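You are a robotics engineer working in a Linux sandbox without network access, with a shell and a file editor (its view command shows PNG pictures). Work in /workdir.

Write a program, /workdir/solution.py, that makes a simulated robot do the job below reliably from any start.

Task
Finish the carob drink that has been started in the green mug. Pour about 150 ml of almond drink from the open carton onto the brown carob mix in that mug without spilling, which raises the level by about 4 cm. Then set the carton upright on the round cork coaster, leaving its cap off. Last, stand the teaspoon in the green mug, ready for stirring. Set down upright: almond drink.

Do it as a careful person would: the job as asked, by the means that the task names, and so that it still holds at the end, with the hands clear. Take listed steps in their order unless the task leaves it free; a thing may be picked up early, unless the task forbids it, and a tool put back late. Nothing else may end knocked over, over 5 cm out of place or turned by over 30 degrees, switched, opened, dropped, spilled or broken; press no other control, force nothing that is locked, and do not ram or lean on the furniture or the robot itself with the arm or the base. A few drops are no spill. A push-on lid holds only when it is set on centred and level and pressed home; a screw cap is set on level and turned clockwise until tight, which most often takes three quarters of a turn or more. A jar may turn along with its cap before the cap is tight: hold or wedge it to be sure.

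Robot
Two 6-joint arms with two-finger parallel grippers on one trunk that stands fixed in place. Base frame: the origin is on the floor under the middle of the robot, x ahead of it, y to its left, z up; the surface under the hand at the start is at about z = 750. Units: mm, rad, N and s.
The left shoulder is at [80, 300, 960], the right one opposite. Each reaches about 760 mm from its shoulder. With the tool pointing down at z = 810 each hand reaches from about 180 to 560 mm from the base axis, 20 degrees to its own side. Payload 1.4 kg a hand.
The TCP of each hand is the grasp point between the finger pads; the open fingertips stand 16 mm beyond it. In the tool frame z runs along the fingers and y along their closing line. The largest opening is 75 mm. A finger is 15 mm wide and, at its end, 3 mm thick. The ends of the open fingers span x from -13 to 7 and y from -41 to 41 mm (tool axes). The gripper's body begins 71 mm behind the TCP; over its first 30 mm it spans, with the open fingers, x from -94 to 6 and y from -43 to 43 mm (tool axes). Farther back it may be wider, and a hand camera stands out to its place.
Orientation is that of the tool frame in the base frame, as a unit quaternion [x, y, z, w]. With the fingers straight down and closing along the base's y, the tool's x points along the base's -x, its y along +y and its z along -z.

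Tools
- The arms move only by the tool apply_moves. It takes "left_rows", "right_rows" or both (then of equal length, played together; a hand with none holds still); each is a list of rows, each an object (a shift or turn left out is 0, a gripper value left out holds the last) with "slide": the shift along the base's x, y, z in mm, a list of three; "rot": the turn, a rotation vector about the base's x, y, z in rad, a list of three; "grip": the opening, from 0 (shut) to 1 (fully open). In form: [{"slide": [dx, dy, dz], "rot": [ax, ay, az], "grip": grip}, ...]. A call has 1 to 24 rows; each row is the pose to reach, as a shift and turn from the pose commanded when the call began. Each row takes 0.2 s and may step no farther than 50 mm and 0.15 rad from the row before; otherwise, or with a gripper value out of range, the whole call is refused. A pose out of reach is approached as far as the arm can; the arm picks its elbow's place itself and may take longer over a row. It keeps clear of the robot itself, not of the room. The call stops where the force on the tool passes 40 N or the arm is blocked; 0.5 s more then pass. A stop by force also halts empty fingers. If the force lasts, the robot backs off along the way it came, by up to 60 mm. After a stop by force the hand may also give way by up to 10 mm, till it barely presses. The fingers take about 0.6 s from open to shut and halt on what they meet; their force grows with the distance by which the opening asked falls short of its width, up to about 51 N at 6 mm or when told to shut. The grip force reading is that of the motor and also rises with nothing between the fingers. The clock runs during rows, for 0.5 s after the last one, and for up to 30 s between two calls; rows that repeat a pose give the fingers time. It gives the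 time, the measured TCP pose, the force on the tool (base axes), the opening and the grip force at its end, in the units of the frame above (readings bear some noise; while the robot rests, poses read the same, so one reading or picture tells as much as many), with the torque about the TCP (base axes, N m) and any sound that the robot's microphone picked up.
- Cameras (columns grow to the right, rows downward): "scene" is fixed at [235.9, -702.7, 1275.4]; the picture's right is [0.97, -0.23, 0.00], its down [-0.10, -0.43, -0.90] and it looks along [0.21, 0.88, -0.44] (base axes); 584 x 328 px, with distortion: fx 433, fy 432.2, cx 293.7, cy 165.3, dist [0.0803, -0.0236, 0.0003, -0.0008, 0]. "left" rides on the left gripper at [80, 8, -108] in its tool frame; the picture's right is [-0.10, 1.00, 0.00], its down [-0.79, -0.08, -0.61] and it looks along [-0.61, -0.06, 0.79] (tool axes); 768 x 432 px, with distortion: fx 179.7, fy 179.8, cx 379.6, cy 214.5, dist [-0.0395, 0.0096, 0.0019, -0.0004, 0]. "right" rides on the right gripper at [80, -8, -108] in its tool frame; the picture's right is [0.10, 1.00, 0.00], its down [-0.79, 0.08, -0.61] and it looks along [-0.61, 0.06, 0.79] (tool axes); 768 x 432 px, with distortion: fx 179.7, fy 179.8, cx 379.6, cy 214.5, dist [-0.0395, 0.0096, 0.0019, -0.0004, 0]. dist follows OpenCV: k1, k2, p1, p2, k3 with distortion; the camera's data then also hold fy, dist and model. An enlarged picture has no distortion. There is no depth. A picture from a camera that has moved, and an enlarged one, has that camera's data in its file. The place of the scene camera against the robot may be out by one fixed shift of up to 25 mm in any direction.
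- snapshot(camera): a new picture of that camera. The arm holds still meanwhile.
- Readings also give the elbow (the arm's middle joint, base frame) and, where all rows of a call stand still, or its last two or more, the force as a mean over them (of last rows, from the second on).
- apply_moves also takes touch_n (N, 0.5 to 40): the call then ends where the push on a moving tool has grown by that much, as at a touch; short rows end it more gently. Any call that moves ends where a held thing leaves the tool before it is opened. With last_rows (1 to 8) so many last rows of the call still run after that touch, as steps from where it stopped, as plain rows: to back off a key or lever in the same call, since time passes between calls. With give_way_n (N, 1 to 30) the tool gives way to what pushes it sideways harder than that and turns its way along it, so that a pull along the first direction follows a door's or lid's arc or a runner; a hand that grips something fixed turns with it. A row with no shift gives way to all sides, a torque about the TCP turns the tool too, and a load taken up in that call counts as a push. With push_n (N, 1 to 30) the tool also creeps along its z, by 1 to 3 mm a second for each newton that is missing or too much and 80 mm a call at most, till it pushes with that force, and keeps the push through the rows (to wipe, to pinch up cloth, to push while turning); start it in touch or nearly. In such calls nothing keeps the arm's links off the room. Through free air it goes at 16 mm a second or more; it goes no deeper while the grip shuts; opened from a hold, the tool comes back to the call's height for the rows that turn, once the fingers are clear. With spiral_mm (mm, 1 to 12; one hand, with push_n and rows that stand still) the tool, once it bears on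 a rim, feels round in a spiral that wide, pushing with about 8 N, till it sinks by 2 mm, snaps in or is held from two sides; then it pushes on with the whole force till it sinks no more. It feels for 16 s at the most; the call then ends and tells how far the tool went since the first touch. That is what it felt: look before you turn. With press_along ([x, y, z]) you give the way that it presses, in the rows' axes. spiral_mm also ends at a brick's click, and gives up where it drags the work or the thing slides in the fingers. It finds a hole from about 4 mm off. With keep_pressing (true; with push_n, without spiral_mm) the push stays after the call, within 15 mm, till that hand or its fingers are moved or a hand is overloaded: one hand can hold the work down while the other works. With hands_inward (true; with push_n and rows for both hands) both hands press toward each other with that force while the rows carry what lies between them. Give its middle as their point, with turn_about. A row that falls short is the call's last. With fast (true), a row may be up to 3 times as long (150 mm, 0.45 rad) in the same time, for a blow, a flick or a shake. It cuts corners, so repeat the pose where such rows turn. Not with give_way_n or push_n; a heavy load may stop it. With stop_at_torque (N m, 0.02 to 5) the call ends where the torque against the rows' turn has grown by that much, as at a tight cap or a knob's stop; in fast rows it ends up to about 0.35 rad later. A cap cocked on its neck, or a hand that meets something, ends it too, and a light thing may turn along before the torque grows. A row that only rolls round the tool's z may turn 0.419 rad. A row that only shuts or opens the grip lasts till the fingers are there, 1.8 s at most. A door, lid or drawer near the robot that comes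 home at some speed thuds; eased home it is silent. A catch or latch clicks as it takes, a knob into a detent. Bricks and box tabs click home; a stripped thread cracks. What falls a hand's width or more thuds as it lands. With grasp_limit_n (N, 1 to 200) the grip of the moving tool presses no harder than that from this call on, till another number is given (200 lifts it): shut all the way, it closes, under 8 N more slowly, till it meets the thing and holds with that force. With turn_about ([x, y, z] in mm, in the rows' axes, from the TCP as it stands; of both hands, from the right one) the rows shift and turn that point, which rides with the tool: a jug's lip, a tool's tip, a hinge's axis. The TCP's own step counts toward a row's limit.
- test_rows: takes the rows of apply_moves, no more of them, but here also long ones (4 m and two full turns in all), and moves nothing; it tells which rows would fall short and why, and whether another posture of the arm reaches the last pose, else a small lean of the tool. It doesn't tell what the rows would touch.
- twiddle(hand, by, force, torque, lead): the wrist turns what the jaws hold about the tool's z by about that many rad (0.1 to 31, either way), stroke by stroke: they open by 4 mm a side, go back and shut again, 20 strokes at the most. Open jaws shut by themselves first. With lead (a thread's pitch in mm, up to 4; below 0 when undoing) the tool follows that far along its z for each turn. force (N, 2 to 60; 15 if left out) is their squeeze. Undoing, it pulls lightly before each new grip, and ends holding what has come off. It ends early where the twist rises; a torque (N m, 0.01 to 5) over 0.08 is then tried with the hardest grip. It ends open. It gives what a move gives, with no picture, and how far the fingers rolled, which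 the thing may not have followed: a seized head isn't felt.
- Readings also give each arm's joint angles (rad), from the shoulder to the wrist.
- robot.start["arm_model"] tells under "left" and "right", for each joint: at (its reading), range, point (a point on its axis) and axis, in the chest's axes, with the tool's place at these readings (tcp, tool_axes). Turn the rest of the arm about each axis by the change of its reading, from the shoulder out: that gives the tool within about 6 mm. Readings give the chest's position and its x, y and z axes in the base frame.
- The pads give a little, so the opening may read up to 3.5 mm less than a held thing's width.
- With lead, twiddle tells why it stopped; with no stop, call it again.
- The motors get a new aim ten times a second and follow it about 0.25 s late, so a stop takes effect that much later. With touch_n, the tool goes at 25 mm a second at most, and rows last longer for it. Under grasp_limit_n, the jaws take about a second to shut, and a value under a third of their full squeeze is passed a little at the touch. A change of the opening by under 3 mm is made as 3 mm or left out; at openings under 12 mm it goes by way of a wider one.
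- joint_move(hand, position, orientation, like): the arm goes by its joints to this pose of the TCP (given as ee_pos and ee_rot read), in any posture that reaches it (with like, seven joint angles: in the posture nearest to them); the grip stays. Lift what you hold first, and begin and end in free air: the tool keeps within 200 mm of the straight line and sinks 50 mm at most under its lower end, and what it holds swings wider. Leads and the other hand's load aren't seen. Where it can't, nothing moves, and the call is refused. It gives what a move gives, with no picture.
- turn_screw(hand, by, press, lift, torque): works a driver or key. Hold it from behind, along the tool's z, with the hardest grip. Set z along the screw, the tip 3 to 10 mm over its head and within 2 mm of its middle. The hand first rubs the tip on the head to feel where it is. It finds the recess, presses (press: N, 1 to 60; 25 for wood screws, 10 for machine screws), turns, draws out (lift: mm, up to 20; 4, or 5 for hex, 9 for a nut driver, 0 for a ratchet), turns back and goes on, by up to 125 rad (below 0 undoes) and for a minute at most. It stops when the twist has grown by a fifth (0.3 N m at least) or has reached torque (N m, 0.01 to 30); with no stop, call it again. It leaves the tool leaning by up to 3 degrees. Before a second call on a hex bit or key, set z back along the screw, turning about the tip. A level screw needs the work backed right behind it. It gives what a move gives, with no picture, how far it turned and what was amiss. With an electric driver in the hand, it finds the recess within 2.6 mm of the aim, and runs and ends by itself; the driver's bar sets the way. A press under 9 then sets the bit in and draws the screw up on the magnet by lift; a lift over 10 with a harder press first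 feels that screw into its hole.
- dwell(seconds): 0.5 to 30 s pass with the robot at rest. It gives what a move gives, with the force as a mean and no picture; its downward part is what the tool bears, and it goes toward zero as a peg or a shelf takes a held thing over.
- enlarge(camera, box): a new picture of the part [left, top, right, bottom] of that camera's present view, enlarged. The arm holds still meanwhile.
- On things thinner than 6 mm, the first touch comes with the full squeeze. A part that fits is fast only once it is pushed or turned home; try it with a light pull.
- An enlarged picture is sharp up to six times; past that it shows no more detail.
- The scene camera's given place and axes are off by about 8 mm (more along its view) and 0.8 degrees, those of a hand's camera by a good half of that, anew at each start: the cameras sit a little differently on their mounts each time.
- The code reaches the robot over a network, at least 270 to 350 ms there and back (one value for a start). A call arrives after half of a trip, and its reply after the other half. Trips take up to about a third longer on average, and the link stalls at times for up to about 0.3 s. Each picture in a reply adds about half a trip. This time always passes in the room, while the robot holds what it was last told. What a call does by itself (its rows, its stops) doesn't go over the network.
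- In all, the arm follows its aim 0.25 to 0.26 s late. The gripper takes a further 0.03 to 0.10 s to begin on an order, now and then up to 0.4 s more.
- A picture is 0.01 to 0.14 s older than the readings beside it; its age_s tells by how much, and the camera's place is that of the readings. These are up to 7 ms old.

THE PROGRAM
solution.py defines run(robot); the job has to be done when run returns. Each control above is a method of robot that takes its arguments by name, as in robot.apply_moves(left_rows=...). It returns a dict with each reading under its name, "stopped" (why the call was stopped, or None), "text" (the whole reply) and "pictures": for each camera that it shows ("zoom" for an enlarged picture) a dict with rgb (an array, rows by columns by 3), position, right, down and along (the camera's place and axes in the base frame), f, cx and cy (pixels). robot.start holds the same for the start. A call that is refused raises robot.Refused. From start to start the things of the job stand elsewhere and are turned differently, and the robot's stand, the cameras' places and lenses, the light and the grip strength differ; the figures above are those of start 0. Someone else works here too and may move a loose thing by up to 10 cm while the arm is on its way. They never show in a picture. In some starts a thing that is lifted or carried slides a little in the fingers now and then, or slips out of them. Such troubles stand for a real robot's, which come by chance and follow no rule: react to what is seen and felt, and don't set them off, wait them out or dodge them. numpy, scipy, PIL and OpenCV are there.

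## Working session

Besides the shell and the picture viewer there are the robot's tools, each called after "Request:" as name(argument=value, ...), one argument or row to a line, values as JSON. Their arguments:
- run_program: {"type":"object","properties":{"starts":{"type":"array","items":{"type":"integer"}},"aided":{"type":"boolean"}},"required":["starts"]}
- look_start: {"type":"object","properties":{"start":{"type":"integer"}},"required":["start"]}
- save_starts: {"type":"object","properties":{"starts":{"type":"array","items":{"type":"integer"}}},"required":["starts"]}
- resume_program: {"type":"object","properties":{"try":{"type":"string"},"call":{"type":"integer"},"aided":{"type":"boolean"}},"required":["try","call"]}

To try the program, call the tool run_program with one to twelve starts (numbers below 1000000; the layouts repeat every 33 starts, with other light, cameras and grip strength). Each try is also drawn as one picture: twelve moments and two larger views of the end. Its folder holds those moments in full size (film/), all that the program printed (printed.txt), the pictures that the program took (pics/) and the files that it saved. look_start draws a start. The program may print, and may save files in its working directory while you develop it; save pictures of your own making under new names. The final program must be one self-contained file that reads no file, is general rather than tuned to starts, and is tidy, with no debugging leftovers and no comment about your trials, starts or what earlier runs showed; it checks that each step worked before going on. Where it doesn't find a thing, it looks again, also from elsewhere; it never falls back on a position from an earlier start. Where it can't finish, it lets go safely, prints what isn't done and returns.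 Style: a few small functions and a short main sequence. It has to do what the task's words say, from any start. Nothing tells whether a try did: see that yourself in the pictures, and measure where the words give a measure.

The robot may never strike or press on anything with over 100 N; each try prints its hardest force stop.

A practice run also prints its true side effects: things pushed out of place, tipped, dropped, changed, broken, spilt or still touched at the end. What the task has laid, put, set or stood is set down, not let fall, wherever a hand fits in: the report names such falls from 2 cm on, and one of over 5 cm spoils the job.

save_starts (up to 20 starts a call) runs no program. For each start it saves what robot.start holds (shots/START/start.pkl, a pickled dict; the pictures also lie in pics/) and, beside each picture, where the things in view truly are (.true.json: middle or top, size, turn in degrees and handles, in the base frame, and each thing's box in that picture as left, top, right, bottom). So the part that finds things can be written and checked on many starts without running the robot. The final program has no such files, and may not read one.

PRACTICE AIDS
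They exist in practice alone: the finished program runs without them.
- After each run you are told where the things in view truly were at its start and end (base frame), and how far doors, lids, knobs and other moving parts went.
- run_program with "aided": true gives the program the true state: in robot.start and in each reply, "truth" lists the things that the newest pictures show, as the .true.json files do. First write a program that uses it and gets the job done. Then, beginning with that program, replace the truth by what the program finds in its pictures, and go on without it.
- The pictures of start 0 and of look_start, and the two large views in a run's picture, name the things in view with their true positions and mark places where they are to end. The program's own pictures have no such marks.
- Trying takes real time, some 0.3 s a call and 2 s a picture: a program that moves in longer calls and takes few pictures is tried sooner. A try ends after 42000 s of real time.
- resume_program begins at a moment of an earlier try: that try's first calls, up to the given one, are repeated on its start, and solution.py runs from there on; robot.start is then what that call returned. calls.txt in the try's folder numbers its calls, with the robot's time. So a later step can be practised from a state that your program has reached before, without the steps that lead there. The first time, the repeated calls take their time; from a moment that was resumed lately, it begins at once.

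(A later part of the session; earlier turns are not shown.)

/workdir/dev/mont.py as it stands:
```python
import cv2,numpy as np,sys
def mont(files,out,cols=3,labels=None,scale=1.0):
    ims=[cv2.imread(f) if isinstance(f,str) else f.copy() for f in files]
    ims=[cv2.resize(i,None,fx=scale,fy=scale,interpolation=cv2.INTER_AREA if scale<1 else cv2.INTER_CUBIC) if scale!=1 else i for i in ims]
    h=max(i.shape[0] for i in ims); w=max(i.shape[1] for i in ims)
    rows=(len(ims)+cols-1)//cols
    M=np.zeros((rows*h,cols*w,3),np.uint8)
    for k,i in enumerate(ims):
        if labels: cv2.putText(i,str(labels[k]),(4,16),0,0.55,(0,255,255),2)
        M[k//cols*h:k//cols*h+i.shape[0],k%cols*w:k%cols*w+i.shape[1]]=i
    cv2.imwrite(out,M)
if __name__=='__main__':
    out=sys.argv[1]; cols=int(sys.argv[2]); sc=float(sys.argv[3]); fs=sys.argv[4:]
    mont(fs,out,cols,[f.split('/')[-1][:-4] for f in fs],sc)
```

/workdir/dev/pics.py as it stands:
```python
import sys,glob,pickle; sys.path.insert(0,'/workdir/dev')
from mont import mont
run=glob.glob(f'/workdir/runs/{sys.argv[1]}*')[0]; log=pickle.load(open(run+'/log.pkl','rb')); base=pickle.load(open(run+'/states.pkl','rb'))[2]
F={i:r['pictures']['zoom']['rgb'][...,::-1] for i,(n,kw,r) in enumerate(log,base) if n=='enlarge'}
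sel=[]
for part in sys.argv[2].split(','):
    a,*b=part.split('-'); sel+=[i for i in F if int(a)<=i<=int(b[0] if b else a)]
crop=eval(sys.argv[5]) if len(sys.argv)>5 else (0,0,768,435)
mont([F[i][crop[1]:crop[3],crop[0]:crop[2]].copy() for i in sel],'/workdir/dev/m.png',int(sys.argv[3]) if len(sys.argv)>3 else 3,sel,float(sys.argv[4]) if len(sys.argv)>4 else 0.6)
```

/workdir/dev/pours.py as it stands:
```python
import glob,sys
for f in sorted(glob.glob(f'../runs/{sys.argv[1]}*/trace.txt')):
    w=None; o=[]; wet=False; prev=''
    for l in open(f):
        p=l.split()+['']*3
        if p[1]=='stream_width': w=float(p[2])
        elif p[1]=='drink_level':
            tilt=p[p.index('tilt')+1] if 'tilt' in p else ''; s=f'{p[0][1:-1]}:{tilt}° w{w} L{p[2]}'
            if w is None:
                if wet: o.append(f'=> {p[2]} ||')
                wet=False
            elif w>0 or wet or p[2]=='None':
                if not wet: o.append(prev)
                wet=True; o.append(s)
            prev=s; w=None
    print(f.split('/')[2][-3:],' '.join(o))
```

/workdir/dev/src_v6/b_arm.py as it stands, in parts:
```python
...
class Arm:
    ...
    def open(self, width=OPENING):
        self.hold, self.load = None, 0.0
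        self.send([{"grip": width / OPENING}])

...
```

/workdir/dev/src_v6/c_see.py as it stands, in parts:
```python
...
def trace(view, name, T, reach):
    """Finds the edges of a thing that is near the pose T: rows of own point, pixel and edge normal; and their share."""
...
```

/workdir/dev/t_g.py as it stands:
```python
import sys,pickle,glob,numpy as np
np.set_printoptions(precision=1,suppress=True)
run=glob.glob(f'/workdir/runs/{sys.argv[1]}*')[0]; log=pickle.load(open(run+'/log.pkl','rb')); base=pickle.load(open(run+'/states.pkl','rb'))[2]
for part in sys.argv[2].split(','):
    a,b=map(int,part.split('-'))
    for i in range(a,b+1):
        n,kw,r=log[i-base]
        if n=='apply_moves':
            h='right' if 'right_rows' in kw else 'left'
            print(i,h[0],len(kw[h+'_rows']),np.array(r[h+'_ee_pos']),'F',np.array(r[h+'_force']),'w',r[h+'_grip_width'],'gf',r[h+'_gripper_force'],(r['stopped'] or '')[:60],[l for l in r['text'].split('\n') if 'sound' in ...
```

Request:
run_program(
  starts=[377,379,380,381,382,383,384,386],
)

```text
start 377: the program ran to its end; ended at 334 s after 185 calls; force stops 0; side effects: none; picture: runs/048_start377/film.png
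truly, at the start (base frame, mm): almond drink carton middle [370.0, 220.0, 851.0], turned 133.0 degrees; mug middle [557.0, -4.0, 797.0], turned -145.0 degrees; coaster middle [549.0, 241.0, 753.0], turned -49.0 degrees; teaspoon middle [515.0, -173.0, 757.0], turned -144.0 degrees; lid middle [400.0, 320.0, 755.0], turned -90.0 degrees; kitchen scale tare button middle [522.0, 441.0, 769.0], slid to -0.0 (shut 0.0, open 2.0); lid middle [685.0, 310.0, 849.0], turned -75.0 degrees; carob jar middle [685.0, 310.0, 801.0], turned -75.0 degrees; kitchen scale middle [605.0, 500.0, 759.0], turned -87.0 degrees; small dish middle [685.0, -310.0, 763.0], turned -90.0 degrees; small dish middle [725.0, 75.0, 763.0], turned -90.0 degrees; napkin middle [611.0, -576.0, 752.0], its own corners [[539.0, -491.0, 751.0], [536.0, -503.0, 752.0], [544.0, -500.0, 753.0], [546.0, -499.0, 755.0]], 27% lying open; lid middle [900.0, 465.0, 859.0], turned -82.0 degrees; almonds jar middle [900.0, 465.0, 806.0], turned -82.0 degrees
truly, at the end (base frame, mm): almond drink carton middle [550.0, 238.0, 857.0], turned 175.0 degrees; mug middle [557.0, -4.0, 797.0], turned -145.0 degrees; coaster middle [549.0, 241.0, 753.0], turned -49.0 degrees; teaspoon middle [593.0, 3.0, 821.0], turned -179.0 degrees; lid middle [400.0, 320.0, 755.0], turned -90.0 degrees; kitchen scale tare button middle [522.0, 441.0, 769.0], slid to -0.0 (shut 0.0, open 2.0)
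truly, parts that move: kitchen scale tare button slides from 0 (shut) to 2 (open) mm: -0 at the start, -0 to -0 on the way, -0 at the end; syrup bottle flip lid turns from 0 (shut) to 150 (open) degrees: -0 at the start, -0 to -0 on the way, -0 at the end
[1] !! left hand out of reach, approached as far as the arm can row 2 (row 2: joint 4 at its end (1 is at the shoulder); short by 11.0 mm and 0.0 rad)
[43] read_level True 21.8 goal 61.8
[44] !! stopped stopped in row 5 (left hand): the held thing left the tool; the commanded p
pour_drink: the left hand lost what it held
[73] read_level True 22.7 goal 61.8
[107] read_level True 62.6 goal 61.8
[175] !! right hand out of reach, approached as far as the arm can row 22 (row 22: the arm can't take that pose from this posture; short by 14.0 mm and 0.122 rad)
Done: the level has risen by 41 mm, the carton is on the coaster and the spoon stands in the mug.

start 379: the program ran to its end; ended at 236 s after 131 calls; force stops 0; side effects: none; picture: runs/048_start379/film.png
truly, at the start (base frame, mm): almond drink carton middle [350.0, 161.0, 851.0], turned -37.0 degrees; mug middle [395.0, 22.0, 797.0], turned -75.0 degrees; coaster middle [598.0, 157.0, 753.0], turned -9.0 degrees; teaspoon middle [450.0, -149.0, 757.0], turned 90.0 degrees; lid middle [350.0, 370.0, 755.0], turned -90.0 degrees; kitchen scale tare button middle [472.0, 491.0, 769.0], slid to -0.0 (shut 0.0, open 2.0); lid middle [676.0, 325.0, 849.0], turned -75.0 degrees; carob jar middle [676.0, 325.0, 801.0], turned -75.0 degrees; small dish middle [676.0, -295.0, 763.0], turned -90.0 degrees; napkin middle [561.0, -526.0, 752.0], its own corners [[489.0, -441.0, 751.0], [486.0, -453.0, 752.0], [494.0, -450.0, 753.0], [496.0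, -449.0, 755.0]], 27% lying open; kitchen scale middle [555.0, 550.0, 759.0], turned -87.0 degrees; small dish middle [716.0, 90.0, 763.0], turned -90.0 degrees
truly, at the end (base frame, mm): almond drink carton middle [593.0, 152.0, 857.0], turned -13.0 degrees; mug middle [395.0, 22.0, 797.0], turned -74.0 degrees; coaster middle [598.0, 157.0, 753.0], turned -9.0 degrees; teaspoon middle [400.0, 55.0, 819.0], turned -134.0 degrees; lid middle [350.0, 370.0, 755.0], turned -90.0 degrees; kitchen scale tare button middle [472.0, 491.0, 769.0], slid to -0.0 (shut 0.0, open 2.0)
truly, parts that move: kitchen scale tare button slides from 0 (shut) to 2 (open) mm: -0 at the start, -0 to -0 on the way, -0 at the end; syrup bottle flip lid turns from 0 (shut) to 150 (open) degrees: -0 at the start, -0 to -0 on the way, -0 at the end
[45] read_level True 23.4 goal 63.4
[81] read_level True 62.2 goal 63.4
Done: the level has risen by 39 mm, the carton is on the coaster and the spoon stands in the mug.

start 380: the program ran to its end; ended at 722 s after 421 calls; force stops 0; side effects: none; picture: runs/048_start380/film.png
truly, at the start (base frame, mm): almond drink carton middle [399.0, 154.0, 851.0], turned -27.0 degrees; mug middle [490.0, -10.0, 797.0], turned -117.0 degrees; coaster middle [431.0, 290.0, 753.0], turned 41.0 degrees; teaspoon middle [618.0, -223.0, 757.0], turned -45.0 degrees; lid middle [538.0, 361.0, 849.0], turned -30.0 degrees; lid middle [339.0, 226.0, 755.0], turned -45.0 degrees; kitchen scale tare button middle [340.0, 398.0, 769.0], slid to -0.0 (shut 0.0, open 2.0); carob jar middle [538.0, 361.0, 801.0], turned -30.0 degrees; kitchen scale middle [357.0, 499.0, 759.0], turned -42.0 degrees; small dish middle [732.0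, 223.0, 763.0], turned -45.0 degrees; lid middle [581.0, 623.0, 859.0], turned -37.0 degrees; almonds jar middle [581.0, 623.0, 806.0], turned -37.0 degrees; syrup bottle flip lid middle [817.0, 421.0, 921.0], turned to -0.0 degrees (shut 0.0, open 150.0); syrup bottle middle [817.0, 421.0, 833.0], turned -51.0 degrees
truly, at the end (base frame, mm): almond drink carton middle [431.0, 294.0, 857.0], turned -20.0 degrees; mug middle [490.0, -10.0, 797.0], turned -117.0 degrees; coaster middle [431.0, 290.0, 753.0], turned 41.0 degrees; teaspoon middle [493.0, -70.0, 757.0], turned 27.0 degrees; lid middle [538.0, 361.0, 849.0], turned -30.0 degrees; kitchen scale tare button middle [340.0, 398.0, 769.0], slid to -0.0 (shut 0.0, open 2.0); kitchen scale middle [357.0, 499.0, 759.0], turned -42.0 degrees; carob jar middle [538.0, 361.0, 801.0], turned -30.0 degrees; lid middle [581.0, 623.0, 859.0], turned -37.0 degrees
truly, parts that move: kitchen scale tare button slides from 0 (shut) to 2 (open) mm: -0 at the start, -0 to -0 on the way, -0 at the end; syrup bottle flip lid turns from 0 (shut) to 150 (open) degrees: -0 at the start, -0 to -0 on the way, -0 at the end
[43] read_level True 23.9 goal 63.9
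[83] read_level True 65.3 goal 63.9
[244] !! stopped stopped in row 6 (right hand): the held thing left the tool; the commanded 
[244] !! heard thud
stand_spoon: the right hand lost what it held
stand_spoon: no way was found to grip the spoon
[323] !! stopped stopped in row 4 (right hand): the held thing left the tool; the commanded 
stand_spoon: the right hand lost what it held
[351] !! stopped stopped in row 15 (right hand): the held thing left the tool; the commanded
stand_spoon: the right hand lost what it held
stand_spoon: no way was found to grip the spoon
stand_spoon: no way was found to grip the spoon
stand_spoon: no way was found to grip the spoon
stand_spoon: no way was found to grip the spoon
stand_spoon: no way was found to grip the spoon
stand_spoon: no way was found to grip the spoon
Not done: standing the spoon in the mug

start 381: the program ran to its end; ended at 282 s after 168 calls; force stops 0; side effects: none; picture: runs/048_start381/film.png
truly, at the start (base frame, mm): almond drink carton middle [386.0, 211.0, 851.0], turned -136.0 degrees; mug middle [444.0, 29.0, 797.0], turned 10.0 degrees; coaster middle [652.0, 221.0, 753.0], turned -100.0 degrees; teaspoon middle [604.0, -133.0, 757.0], turned 37.0 degrees; lid middle [450.0, 470.0, 755.0], turned -90.0 degrees; lid middle [735.0, 367.0, 849.0], turned -75.0 degrees; carob jar middle [735.0, 367.0, 801.0], turned -75.0 degrees; kitchen scale tare button middle [572.0, 591.0, 769.0], slid to -0.0 (shut 0.0, open 2.0); napkin middle [661.0, -426.0, 752.0], its own corners [[589.0, -341.0, 751.0], [586.0, -353.0, 752.0], [594.0, -350.0, 753.0], [596.0, -349.0, 755.0]], 27% lying open; small dish middle [775.0, 131.0, 763.0], turned -90.0 degrees; small dish middle [735.0,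 -253.0, 763.0], turned -90.0 degrees; kitchen scale middle [655.0, 650.0, 759.0], turned -87.0 degrees
truly, at the end (base frame, mm): almond drink carton middle [654.0, 217.0, 857.0], turned 173.0 degrees; mug middle [444.0, 29.0, 797.0], turned 10.0 degrees; coaster middle [652.0, 221.0, 753.0], turned -100.0 degrees; teaspoon middle [436.0, 45.0, 820.0], turned -137.0 degrees; lid middle [450.0, 470.0, 755.0], turned -90.0 degrees
truly, parts that move: kitchen scale tare button slides from 0 (shut) to 2 (open) mm: -0 at the start, -0 to -0 on the way, -0 at the end; syrup bottle flip lid turns from 0 (shut) to 150 (open) degrees: -0 at the start, -0 to -0 on the way, -0 at the end
[1] !! left hand out of reach, approached as far as the arm can row 2 (row 2: joint 4 at its end (1 is at the shoulder); short by 10.0 mm and 0.0 rad)
[43] read_level True 24.0 goal 64.0
[76] read_level True 62.1 goal 64.0
Done: the level has risen by 38 mm, the carton is on the coaster and the spoon stands in the mug.

start 382: the program ran to its end; ended at 224 s after 123 calls; force stops 0; side effects: none; picture: runs/048_start382/film.png
truly, at the start (base frame, mm): almond drink carton middle [399.0, 209.0, 851.0], turned 21.0 degrees; mug middle [471.0, 38.0, 797.0], turned 151.0 degrees; coaster middle [538.0, 203.0, 753.0], turned -39.0 degrees; teaspoon middle [277.0, -59.0, 757.0], turned 105.0 degrees; lid middle [625.0, 375.0, 849.0], turned -75.0 degrees; carob jar middle [625.0, 375.0, 801.0], turned -75.0 degrees; napkin middle [511.0, -476.0, 752.0], its own corners [[439.0, -391.0, 751.0], [436.0, -403.0, 752.0], [444.0, -400.0, 753.0], [446.0, -399.0, 755.0]], 27% lying open; small dish middle [664.0, 140.0, 763.0], turned -90.0 degrees; small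 dish middle [625.0, -245.0, 763.0], turned -90.0 degrees; kitchen scale tare button middle [422.0, 541.0, 769.0], slid to -0.0 (shut 0.0, open 2.0); kitchen scale middle [505.0, 600.0, 759.0], turned -87.0 degrees; syrup bottle middle [865.0, 220.0, 833.0], turned -96.0 degrees; syrup bottle flip lid middle [865.0, 220.0, 921.0], turned to -0.0 degrees (shut 0.0, open 150.0); painted mug middle [740.0, 2.0, 801.0], turned -90.0 degrees; lid middle [840.0, 530.0, 859.0], turned -82.0 degrees; lid middle [870.0, 115.0, 844.0], turned -80.0 degrees
truly, at the end (base frame, mm): almond drink carton middle [537.0, 197.0, 857.0], turned 9.0 degrees; mug middle [471.0, 38.0, 797.0], turned 151.0 degrees; coaster middle [538.0, 203.0, 753.0], turned -39.0 degrees; teaspoon middle [499.0, 46.0, 820.0], turned -145.0 degrees; kitchen scale tare button middle [422.0, 541.0, 769.0], slid to -0.0 (shut 0.0, open 2.0); lid middle [625.0, 375.0, 849.0], turned -75.0 degrees
truly, parts that move: kitchen scale tare button slides from 0 (shut) to 2 (open) mm: -0 at the start, -0 to -0 on the way, -0 at the end; syrup bottle flip lid turns from 0 (shut) to 150 (open) degrees: -0 at the start, -0 to -0 on the way, -0 at the end
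[1] !! left hand out of reach, approached as far as the arm can row 3 (row 3: joint 4 at its end (1 is at the shoulder); short by 10.0 mm and 0.0 rad)
[43] read_level True 23.7 goal 63.7
[78] read_level True 63.3 goal 63.7
Done: the level has risen by 40 mm, the carton is on the coaster and the spoon stands in the mug.

start 383: the program ran to its end; ended at 276 s after 152 calls; force stops 0; side effects: none; picture: runs/048_start383/film.png
truly, at the start (base frame, mm): almond drink carton middle [458.0, 291.0, 851.0], turned -76.0 degrees; mug middle [385.0, 138.0, 797.0], turned -130.0 degrees; coaster middle [643.0, 265.0, 753.0], turned -87.0 degrees; teaspoon middle [447.0, -176.0, 757.0], turned -123.0 degrees; lid middle [350.0, 420.0, 755.0], turned -90.0 degrees; napkin middle [561.0, -476.0, 752.0], its own corners [[489.0, -391.0, 751.0], [486.0, -403.0, 752.0], [494.0, -400.0, 753.0], [496.0, -399.0, 755.0]], 27% lying open; small dish middle [669.0, -245.0, 763.0], turned -90.0 degrees; kitchen scale tare button middle [472.0, 541.0, 769.0], slid to -0.0 (shut 0.0, open 2.0); lid middle [669.0, 375.0, 849.0], turned -75.0 degrees; carob jar middle [669.0, 375.0, 801.0], turned -75.0 degrees; kitchen scale middle [555.0, 600.0, 759.0], turned -87.0 degrees
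truly, at the end (base frame, mm): almond drink carton middle [647.0, 260.0, 857.0], turned -3.0 degrees; mug middle [385.0, 138.0, 797.0], turned -130.0 degrees; coaster middle [643.0, 265.0, 753.0], turned -87.0 degrees; teaspoon middle [391.0, 172.0, 820.0], turned -90.0 degrees; lid middle [350.0, 420.0, 755.0], turned -90.0 degrees; kitchen scale tare button middle [472.0, 541.0, 769.0], slid to -0.0 (shut 0.0, open 2.0)
truly, parts that move: kitchen scale tare button slides from 0 (shut) to 2 (open) mm: -0 at the start, -0 to -0 on the way, -0 at the end; syrup bottle flip lid turns from 0 (shut) to 150 (open) degrees: -0 at the start, -0 to -0 on the way, -0 at the end
[43] read_level True 23.7 goal 63.7
[78] read_level True 67.3 goal 63.7
Done: the level has risen by 44 mm, the carton is on the coaster and the spoon stands in the mug.

start 384: the program ran to its end; ended at 273 s after 162 calls; force stops 0; side effects: none; picture: runs/048_start384/film.png
truly, at the start (base frame, mm): almond drink carton middle [461.0, 271.0, 851.0], turned 159.0 degrees; mug middle [426.0, 38.0, 797.0], turned 45.0 degrees; coaster middle [592.0, 109.0, 753.0], turned 69.0 degrees; teaspoon middle [313.0, -229.0, 757.0], turned -146.0 degrees; lid middle [400.0, 420.0, 755.0], turned -90.0 degrees; napkin middle [611.0, -476.0, 752.0], its own corners [[539.0, -391.0, 751.0], [536.0, -403.0, 752.0], [544.0, -400.0, 753.0], [546.0, -399.0, 755.0]], 27% lying open; small dish middle [685.0, -294.0, 763.0], turned -90.0 degrees; kitchen scale tare button middle [522.0, 541.0, 769.0], slid to -0.0 (shut 0.0, open 2.0); lid middle [685.0, 326.0, 849.0], turned -75.0 degrees; carob jar middle [685.0, 326.0, 801.0], turned -75.0 degrees; kitchen scale middle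 [605.0, 600.0, 759.0], turned -87.0 degrees
truly, at the end (base frame, mm): almond drink carton middle [592.0, 106.0, 857.0], turned 162.0 degrees; mug middle [426.0, 38.0, 797.0], turned 45.0 degrees; coaster middle [592.0, 109.0, 753.0], turned 69.0 degrees; teaspoon middle [423.0, 41.0, 819.0], turned -131.0 degrees; lid middle [400.0, 420.0, 755.0], turned -90.0 degrees
truly, parts that move: kitchen scale tare button slides from 0 (shut) to 2 (open) mm: -0 at the start, -0 to -0 on the way, -0 at the end; syrup bottle flip lid turns from 0 (shut) to 150 (open) degrees: -0 at the start, -0 to -0 on the way, -0 at the end
[43] read_level True 23.6 goal 63.6
[81] read_level True 58.9 goal 63.6
[84] read_level True 59.5 goal 63.6
[93] read_level True 59.9 goal 63.6
Done: the level has risen by 36 mm, the carton is on the coaster and the spoon stands in the mug.

start 386: the program ran to its end; ended at 434 s after 242 calls; force stops 1, the hardest at 40 N; side effects: none; picture: runs/048_start386/film.png
truly, at the start (base frame, mm): almond drink carton middle [416.0, 268.0, 851.0], turned -147.0 degrees; mug middle [545.0, 20.0, 797.0], turned 89.0 degrees; coaster middle [572.0, 192.0, 753.0], turned 77.0 degrees; teaspoon middle [340.0, -144.0, 757.0], turned 70.0 degrees; lid middle [654.0, 325.0, 849.0], turned -75.0 degrees; lid middle [400.0, 370.0, 755.0], turned -90.0 degrees; carob jar middle [654.0, 325.0, 801.0], turned -75.0 degrees; kitchen scale tare button middle [522.0, 491.0, 769.0], slid to -0.0 (shut 0.0, open 2.0); small dish middle [654.0, -295.0, 763.0], turned -90.0 degrees; kitchen scale middle [605.0, 550.0, 759.0], turned -87.0 degrees; small dish middle [694.0, 90.0, 763.0], turned -90.0 degrees; napkin middle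 [611.0, -526.0, 752.0], its own corners [[539.0, -441.0, 751.0], [536.0, -453.0, 752.0], [544.0, -450.0, 753.0], [546.0, -449.0, 755.0]], 27% lying open; lid middle [869.0, 480.0, 859.0], turned -82.0 degrees; syrup bottle flip lid middle [894.0, 170.0, 921.0], turned to -0.0 degrees (shut 0.0, open 150.0); syrup bottle middle [894.0, 170.0, 833.0], turned -96.0 degrees; almonds jar middle [869.0, 480.0, 806.0], turned -82.0 degrees
truly, at the end (base frame, mm): almond drink carton middle [571.0, 191.0, 857.0], turned 169.0 degrees; mug middle [545.0, 20.0, 797.0], turned 89.0 degrees; coaster middle [572.0, 192.0, 753.0], turned 77.0 degrees; teaspoon middle [520.0, -14.0, 825.0], turned 37.0 degrees; lid middle [400.0, 370.0, 755.0], turned -90.0 degrees; kitchen scale tare button middle [522.0, 491.0, 769.0], slid to -0.0 (shut 0.0, open 2.0)
truly, parts that move: kitchen scale tare button slides from 0 (shut) to 2 (open) mm: -0 at the start, -0 to -0 on the way, -0 at the end; syrup bottle flip lid turns from 0 (shut) to 150 (open) degrees: -0 at the start, -0 to -0 on the way, -0 at the end
[1] !! left hand out of reach, approached as far as the arm can row 2 (row 2: joint 4 at its end (1 is at the shoulder); short by 10.0 mm and 0.0 rad)
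[43] read_level True 24.1 goal 64.1
[78] read_level True 66.9 goal 64.1
[152] !! stopped stopped in row 1 (right hand): the force on the tool passed its limit at 40
stand_spoon: the right arm was stopped: stopped in row 1 (right hand): the force on the tool passed its limit at 40 N (the readings are from after the stop); the commanded pose is now the measured one
[176] !! stopped stopped in row 3 (right hand): the held thing left the tool; the commanded 
stand_spoon: the right hand lost what it held
[204] !! stopped stopped in row 11 (right hand): the held thing left the tool; the commanded
[204] !! heard thud
stand_spoon: the right hand lost what it held
Done: the level has risen by 43 mm, the carton is on the coaster and the spoon stands in the mug.
```

```bash
cd /workdir/dev; python3 pours.py 048; grep -v "drink_level\|stream_width\|spoon score" ../runs/048_start380/trace.txt | awk -F'[][]' '$2>=95 && $2<=375' | cut -c1-130
```

```text
377 92:77.4° w0.0 L24.4 94:82.4° w3.0 L25.5 96:83.4° w3.875 L37.4 97:83.4° w3.5 L38.2 98:83.4° w2.75 L40.1 100:85.5° w3.75 L49.6 101:85.5° w3.75 L52.9 102:85.5° w3.25 L54.1 103:85.5° w3.0 L55.9 104:85.5° w3.0 L57.1 105:85.5° w2.75 L58.3 => 62.6 ||
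379 66:82.3° w0.0 L25.7 68:86.8° w4.25 L33.5 69:86.8° w4.375 L35.1 70:86.8° w4.0 L38.5 71:86.8° w3.75 L41.0 72:86.8° w3.25 L43.1 74:87.6° w3.25 L49.8 76:88.1° w3.25 L55.9 77:88.1° w2.75 L57.0 78:88.1° w2.5 L58.8 79:88.1° w0.0 L59.8 => 62.2 ||
380 62:78.2° w0.0 L24.4 64:82.0° w3.75 L27.1 65:82.0° w3.25 L31.1 67:82.8° w2.75 L37.5 69:85.2° w4.0 L44.1 70:85.2° w4.0 L47.8 71:85.2° w4.0 L49.9 72:85.2° w3.5 L52.1 73:85.2° w3.25 L55.0 74:85.2° w3.0 L56.3 75:85.2° w2.875 L57.3 76:85.2° w2.75 L58.5 77:85.2° w0.0 L59.8 79:85.5° w0.0 L63.4 => 65.3 ||
381 64:82.2° w0.0 L30.5 66:86.8° w5.0 L44.2 67:86.8° w4.0 L46.4 68:86.8° w4.0 L46.7 69:86.8° w4.125 L49.3 70:86.8° w2.75 L51.2 72:87.7° w3.375 L56.6 73:87.7° w3.0 L59.1 74:87.7° w2.875 L63.4 => 62.1 ||
382 62:77.5° w0.0 L23.8 64:82.5° w4.625 L31.2 65:82.5° w4.0 L34.1 66:82.5° w4.0 L34.1 67:82.5° w3.5 L35.8 68:82.5° w3.25 L37.2 70:82.8° w3.25 L42.8 72:83.4° w3.0 L48.6 74:85.6° w3.75 L55.8 75:85.6° w3.5 L57.8 76:85.6° w3.25 L59.8 => 63.3 ||
383 62:77.6° w0.0 L28.9 64:82.1° w4.0 L31.8 65:82.1° w3.75 L34.0 66:82.1° w4.0 L36.8 67:82.1° w3.5 L37.2 68:82.1° w3.75 L39.4 69:82.1° w3.25 L41.1 71:82.8° w2.75 L48.5 73:84.3° w3.5 L57.0 74:84.3° w2.25 L56.7 76:85.4° w3.0 L67.2 => 67.3 ||
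384 64:82.2° w0.0 L24.9 66:86.4° w3.875 L25.2 67:86.4° w4.25 L25.4 68:86.4° w2.75 LNone 70:88.4° w4.0 L40.4 71:88.4° w3.5 L39.9 72:88.4° w3.25 L41.2 74:89.6° w3.5 L53.4 75:89.6° w3.0 L53.3 77:89.8° w2.5 L58.1 78:89.8° w2.75 L59.4 79:89.8° w0.0 L60.0 => 58.9 ||
386 62:77.3° w0.0 L25.5 64:82.5° w2.5 L28.6 66:84.5° w4.0 L34.2 67:84.5° w4.25 L39.5 68:84.5° w3.25 L40.2 70:85.6° w3.25 L50.0 72:86.3° w2.75 L57.5 73:86.3° w2.75 L58.3 74:86.3° w0.0 L59.9 76:86.4° w0.0 L65.2 => 66.9 ||
[95] sight left carton [439. 294.] 
[95] coaster_near [ 0. -0.] 0.75
[95] > stand_spoon t=
[96] > take_spoon t=169.5
[98] sight right mug [497.   4.] 
[98] handle_offset -118.0
[100] sight right spoon [ 610. -230.] 
[102] sight right spoon [ 614. -227.] 
[105] sight right spoon [ 614. -223.] 
[112] touch_down off [ 1. -0. -3.]
[115] grasp_spoon False z [ 50.   0. -87.] w 0.0
[118] sight right spoon [ 654. -148.] 
[120] sight right spoon [ 656. -143.] 
[123] sight right spoon [ 653. -140.] 
[131] touch_down off [ 2.  1. -2.]
[134] grasp_spoon False z [ 50.  45. -74.] w 0.0
[137] sight right spoon [ 680. -100.] 
[139] sight right spoon [ 686. -103.] 
[142] sight right spoon [682. -94.] 
[151] touch_down off [ 1.  1. -1.]
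[153] grasp_spoon True z [ 58.  33. -74.] w 1.4
[163] touch_down off [ 3. -0. -2.]
[165] lay_spoon [ 592. -103.]
[167] sight right spoon [612. -94.] 
[169] sight right spoon [613. -96.] 
[172] sight right spoon [613. -97.] 
[181] touch_down off [ 2.  2. -2.]
[183] grasp_spoon True z [ 67.   0. -74.] w 5.9
[193] touch_down off [ 4.  2. -3.]
[195] lay_spoon [ 581. -128.]
[197] sight right spoon [ 584. -129.] 
[199] sight right spoon [ 587. -130.] 
[202] sight right spoon [ 585. -126.] 
[211] touch_down off [-0.  0. -2.]
[213] grasp_spoon True z [ 50.   0. -87.] w 5.9
[221] touch_down off [ 1.  1. -2.]
[223] lay_spoon [ 542. -130.]
[225] sight right spoon [ 542. -120.] 
[227] sight right spoon [ 542. -123.] 
[230] sight right spoon [ 545. -122.] 
[237] touch_down off [-0.  1. -2.]
[239] grasp_spoon True z [ 34.  -0. -94.] w 7.0
[242] sight left mug [496.   7.] 
[242] handle_offset -120.0
[244] !! stopped stopped in row 6 (right hand): the held thing left the tool; the commanded 
[244] !! heard thud
[244] stand_spoon raised the right hand lost what it held
[244] > let_go t=409.6
[248] > stand_spoon t=419.5
[249] > take_spoon t=420.9
[251] sight right mug [498.   5.] 
[251] handle_offset -115.0
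[253] sight right spoon [592. -70.] 
[255] sight right spoon [591. -69.] 
[255] take_spoon raised no way was found to grip the spoon
[255] stand_spoon raised no way was found to grip the spoon
[255] > let_go t=
[259] > stand_spoon t=439.0
[260] > take_spoon t=440.3
[262] sight right mug [498.   4.] 
[262] handle_offset -118.0
[264] sight right spoon [591. -69.] 
[266] sight right spoon [589. -70.] 
[269] sight right spoon [592. -70.] 
[277] touch_down off [-1. -1. -2.]
[279] grasp_spoon True z [ 58. -33. -74.] w 1.7
[283] touch_down off [ 3.  1. 28.]
[285] lay_spoon [ 557. -102.]
[287] sight right spoon [541. -97.] 
[289] sight right spoon [541. -97.] 
[292] sight right spoon [ 548. -102.] 
[299] touch_down off [ 1.  1. -2.]
[301] grasp_spoon True z [ 25.  -7. -97.] w 2.0
[305] touch_down off [ 6.  3. 36.]
[307] lay_spoon [541. -97.]
[309] sight right spoon [ 531. -104.] 
[311] sight right spoon [ 530. -104.] 
[314] sight right spoon [ 531. -104.] 
[320] touch_down off [-1.  1. -2.]
[322] grasp_spoon True z [ 34.  -0. -94.] w 7.0
[323] !! stopped stopped in row 4 (right hand): the held thing left the tool; the commanded 
[323] take_spoon raised the right hand lost what it held
[323] stand_spoon raised the right hand lost what it held
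[323] > let_go t=545.3
[327] > stand_spoon t=553.5
[328] > take_spoon t=554.9
[330] sight right mug [497.   5.] 
[330] handle_offset -115.0
[332] sight right spoon [ 531. -116.] 
[334] sight right spoon [ 531. -119.] 
[337] sight right spoon [ 532. -119.] 
[344] touch_down off [-2.  1. -3.]
[346] grasp_spoon True z [ 34.  -0. -94.] w 7.0
[349] sight left mug [498.   7.] 
[349] handle_offset -120.0
[351] !! stopped stopped in row 15 (right hand): the held thing left the tool; the commanded
[351] stand_spoon raised the right hand lost what it held
[351] > let_go t=599.0
[355] > stand_spoon t=609.0
[356] > take_spoon t=610.4
[358] sight right mug [497.   5.] 
[358] handle_offset -118.0
[360] sight right spoon [492. -74.] 
[362] sight right spoon [489. -74.] 
[362] take_spoon raised no way was found to grip the spoon
[362] stand_spoon raised no way was found to grip the spoon
[362] > let_go t=
[366] > stand_spoon t=628.1
[367] > take_spoon t=629.4
[369] sight right mug [498.   5.] 
[369] handle_offset -118.0
[371] sight right spoon [492. -74.] 
[373] sight right spoon [490. -75.] 
[373] take_spoon raised no way was found to grip the spoon
[373] stand_spoon raised no way was found to grip the spoon
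[373] > let_go t=
```

```bash
cd /workdir/dev; grep -v "drink_level\|stream_width\|spoon score" ../runs/048_start386/trace.txt | awk -F'[][]' '$2>=92' | cut -c1-130; python3 t_g.py 048_start386 140-156
```

```text
[93] sight right mug [546.   1.] 
[93] handle_offset 90.0
[95] sight right spoon [ 342. -144.] 
[97] sight right spoon [ 339. -144.] 
[101] sight right spoon [ 340. -143.] 
[107] touch_down off [ 0. -0. -3.]
[110] grasp_spoon False z [ 50.  -0. -87.] w 0.0
[113] sight right spoon [ 260. -110.] 
[115] sight right spoon [ 258. -109.] 
[118] sight right spoon [ 257. -110.] 
[124] touch_down off [ 0.  1. -0.]
[126] grasp_spoon True z [   0.    0. -100.] w 2.0
[134] touch_down off [ 0.  1. -1.]
[136] lay_spoon [ 258. -109.]
[138] sight right spoon [ 277. -110.] 
[140] sight right spoon [ 279. -110.] 
[144] sight right spoon [ 282. -108.] 
[151] touch_down off [ 1.  0. -2.]
[152] !! stopped stopped in row 1 (right hand): the force on the tool passed its limit at 40
[152] grasp_spoon raised the right arm was stopped: stopped in row 1 (right hand): the force on the tool passed its limit at 40 N 
[152] take_spoon raised the right arm was stopped: stopped in row 1 (right hand): the force on the tool passed its limit at 40 N (
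[152] stand_spoon raised the right arm was stopped: stopped in row 1 (right hand): the force on the tool passed its limit at 40 N 
[152] > let_go t=263.4
[156] > stand_spoon t=272.3
[157] > take_spoon t=273.6
[159] sight right mug [545.  -0.] 
[159] handle_offset 90.0
[161] sight right spoon [ 273. -104.] 
[163] sight right spoon [ 274. -108.] 
[167] sight right spoon [ 277. -108.] 
[173] touch_down off [ 0.  0. -2.]
[175] grasp_spoon True z [ 50.  -0. -87.] w 7.3
[176] !! stopped stopped in row 3 (right hand): the held thing left the tool; the commanded 
[176] take_spoon raised the right hand lost what it held
[176] stand_spoon raised the right hand lost what it held
[176] > let_go t=307.1
[180] > stand_spoon t=315.4
[181] > take_spoon t=316.6
[183] sight right mug [546.   0.] 
[183] handle_offset 90.0
[185] sight right spoon [ 268. -121.] 
[187] sight right spoon [ 272. -124.] 
[191] sight right spoon [ 274. -123.] 
[197] touch_down off [-0.  0. -2.]
[199] grasp_spoon True z [ 34.  -0. -94.] w 7.2
[202] sight left mug [544.  -0.] 
[202] handle_offset 88.0
[204] !! stopped stopped in row 11 (right hand): the held thing left the tool; the commanded
[204] !! heard thud
[204] stand_spoon raised the right hand lost what it held
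[204] > let_go t=361.7
[208] > stand_spoon t=370.8
[209] > take_spoon t=372.0
[211] sight right mug [546.   1.] 
[211] handle_offset 90.0
[213] sight right spoon [ 354. -144.] 
[215] sight right spoon [ 356. -144.] 
[218] sight right spoon [ 356. -144.] 
[225] touch_down off [-1. -1. -2.]
[227] grasp_spoon True z [ 17.  -0. -98.] w 8.2
[230] sight left mug [544.  -2.] 
[230] handle_offset 88.0
[235] newcomer 97 [-3. -2. 56.] expect [-6. -3. 44.] tilt 81.5 load 0.0 w 7.9
[241] newcomer 209 [-23. -14. -15.]
141 r 1 [ 259.  -139.2  914.3] F [-3.3 -1.  -1.2] w 46.3 gf 0.1  []
142 r 24 [ 255.6 -142.4  892.2] F [-0.5  1.6  0.1] w 46.3 gf 0.0  []
143 r 4 [ 266.  -152.2  885.8] F [-0.9  1.8 -0.3] w 46.3 gf 0.0  []
145 r 7 [ 267.7 -153.1  782.1] F [-1.1  1.1  3.7] w 46.3 gf 0.0  []
146 r 2 [ 268.  -152.1  777.4] F [-0.3  0.9  1.9] w 46.3 gf 0.1  []
147 r 2 [ 264.4 -152.2  771.1] F [-1.3 -1.4  1.9] w 46.3 gf 0.0  []
148 r 2 [ 270.5 -151.6  767.1] F [ 0.7 -0.1  1.7] w 46.3 gf 0.0  []
149 r 2 [ 268.8 -151.2  764.7] F [-1.1 -2.4  6.7] w 46.3 gf 0.0  []
150 r 2 [ 268.6 -151.6  764.2] F [-2.1 -7.7 14. ] w 46.2 gf 0.0  []
151 r 2 [ 268.3 -151.8  763.7] F [ -4.7 -12.9  20.6] w 46.2 gf 0.1  []
152 r 1 [ 264.2 -148.8  764.3] F [-0.3  0.7 -2.2] w 7.2 gf 50.5 stopped in row 1 (right hand): the force on the tool passed  []
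153 l 2 [ 333.8  416.2 1165.9] F [ 1.1 -0.5 -0.3] w 75.0 gf 0.1  []
154 r 1 [ 265.8 -149.2  764.3] F [ 0.2 -0.2 -1.7] w 46.1 gf 0.1  []
155 r 6 [ 261.5 -150.2  865.6] F [ 0.   0.  -1.9] w 46.1 gf 0.1  []
156 r 18 [ 355.5 -356.9 1169.9] F [-1.6  1.5 -1.8] w 46.1 gf 0.1  []
```

```bash
cd /workdir/dev; cat > spoons.py <<'EOF'
import glob,sys,re,numpy as np
for f in sorted(glob.glob(f'../runs/{sys.argv[1]}*/trace.txt')):
    o=[]; slides=0; last=0; off=''
    for l in open(f):
        p=l.split()+['']*3; n=p[0][1:-1]
        if p[1]=='grasp_carton': last=0
        if p[1]=='slid_hold':
            d=99 if p[2]=='False' else abs(float(re.findall(r'-?\d+\.',l.split('slid_hold')[1])[2]))
            slides+=d-last>1.5; last=d
        if 'left hand lost' in l and 'pour_drink' in l: slides+=1
        if p[1]=='touch_down': off=re.findall(r'-?\d+',l.split('off')[1])[-1]
        if p[1]=='grasp_spoon' and p[2]!='raised':
            z=[float(x) for x in re.findall(r'-?\d+\.',l.split(' z ')[1].split(']')[0])]
            o.append(f"{n}:{'ok' if p[2]=='True' else 'MISS'}({z[0]:.0f},{z[1]:.0f}) w{p[-4]} d{off}")
        if p[1]=='lay_spoon': o[-1]+=' laid'
        if 'stopped in row' in l and p[1]=='!!' and 'right' in l: o.append(f"{'LOST' if 'left the tool' in l else 'FORCE'}@{n}r{p[6]}")
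    print(f.split('/')[2][-3:],f'carton slides {slides} |',' | '.join(o))
EOF
python3 spoons.py '04[458]'
```

```text
140 carton slides 2 | 143:ok(0,0) w5.6 d-4 laid | 169:ok(34,-0) w7.2 d-5
154 carton slides 0 | 110:MISS(17,-0) w0.0 d-4 | 124:MISS(17,-0) w0.0 d6 | 140:ok(17,-0) w7.4 d-5
175 carton slides 0 | 134:ok(50,0) w5.9 d3 laid | 157:ok(34,-0) w7.4 d-4 | LOST@158r4 | LOST@180r4 | 202:ok(34,-0) w7.0 d-3
197 carton slides 0 | 129:MISS(-26,0) w0.0 d7 | 164:ok(-26,0) w6.0 d-3 laid | 189:ok(34,-0) w7.3 d-3
213 carton slides 0 | 104:ok(-26,0) w5.8 d4 laid | 129:ok(34,-0) w7.5 d-5
228 carton slides 1 | 107:ok(-50,0) w5.7 d-5 laid | 131:ok(34,-0) w7.3 d-4
231 carton slides 0 | 138:ok(34,-0) w7.6 d-5
232 carton slides 2 | 164:ok(0,0) w5.8 d-5 laid | 191:ok(34,-0) w7.4 d-5 | LOST@192r4 | 215:ok(34,-0) w7.0 d-5 | LOST@220r22 | 243:ok(-26,0) w6.6 d-5 laid | 271:ok(34,-0) w8.2 d-5 | LOST@272r5 | 305:ok(17,-0) w8.0 d-5
233 carton slides 1 | 109:MISS(0,0) w0.0 d-2 | 125:ok(0,0) w5.7 d-1 laid | 153:ok(34,-0) w7.2 d-2
234 carton slides 0 | 151:ok(34,-0) w7.3 d-1
235 carton slides 2 | 137:ok(34,-0) w7.0 d-3
236 carton slides 0 | 145:ok(-0,0) w6.8 d-4 laid | 171:ok(34,-0) w7.4 d-4
237 carton slides 0 | 102:ok(0,0) w6.0 d1 laid | 128:ok(34,-0) w7.0 d-0
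238 carton slides 0 | 111:ok(-26,0) w6.6 d-8 laid | 134:ok(34,-0) w7.5 d-7
240 carton slides 0 | 116:ok(17,-0) w7.2 d-3
242 carton slides 1 | 184:ok(17,-0) w7.3 d-4
243 carton slides 6 | 220:ok(26,0) w5.6 d-3 laid | 246:ok(34,-0) w7.1 d-3
244 carton slides 0 | 112:ok(-26,0) w6.5 d-5 laid | 135:ok(34,-0) w7.2 d-5
377 carton slides 4 | 139:ok(-26,0) w6.5 d-7 laid | 169:ok(34,-0) w7.4 d-8
379 carton slides 0 | 113:ok(34,-0) w7.2 d-6
380 carton slides 1 | 115:MISS(50,0) w0.0 d-3 | 134:MISS(50,45) w0.0 d-2 | 153:ok(58,33) w1.4 d-1 laid | 183:ok(67,0) w5.9 d-2 laid | 213:ok(50,0) w5.9 d-2 laid | 239:ok(34,-0) w7.0 d-2 | LOST@244r6 | 279:ok(58,-33) w1.7 d-2 laid | 301:ok(25,-7) w2.0 d-2 laid | 322:ok(34,-0) w7.0 d-2 | LOST@323r4 | 346:ok(34,-0) w7.0 d-3 | LOST@351r15
381 carton slides 0 | 110:MISS(50,0) w0.0 d-5 | 129:ok(50,0) w6.2 d-6 laid | 153:ok(34,-0) w7.1 d-6
382 carton slides 1 | 108:ok(34,-0) w7.3 d-2
383 carton slides 0 | 109:ok(-0,0) w6.9 d-4 laid | 136:ok(34,-0) w7.2 d-4
384 carton slides 0 | 130:MISS(17,-0) w0.0 d-6 | 147:ok(34,-0) w6.8 d-4
386 carton slides 1 | 110:MISS(50,-0) w0.0 d-3 | 126:ok(0,0) w2.0 d-0 laid | FORCE@152r1 | 175:ok(50,-0) w7.3 d-2 | LOST@176r3 | 199:ok(34,-0) w7.2 d-2 | LOST@204r11 | 227:ok(17,-0) w8.2 d-2
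```

```bash
cd /workdir/dev; python3 pics.py 048_start380 "105,118,123,142,167,172,230,253,269,314,337,360,362" 4 0.46
```

```text
(no output)
```

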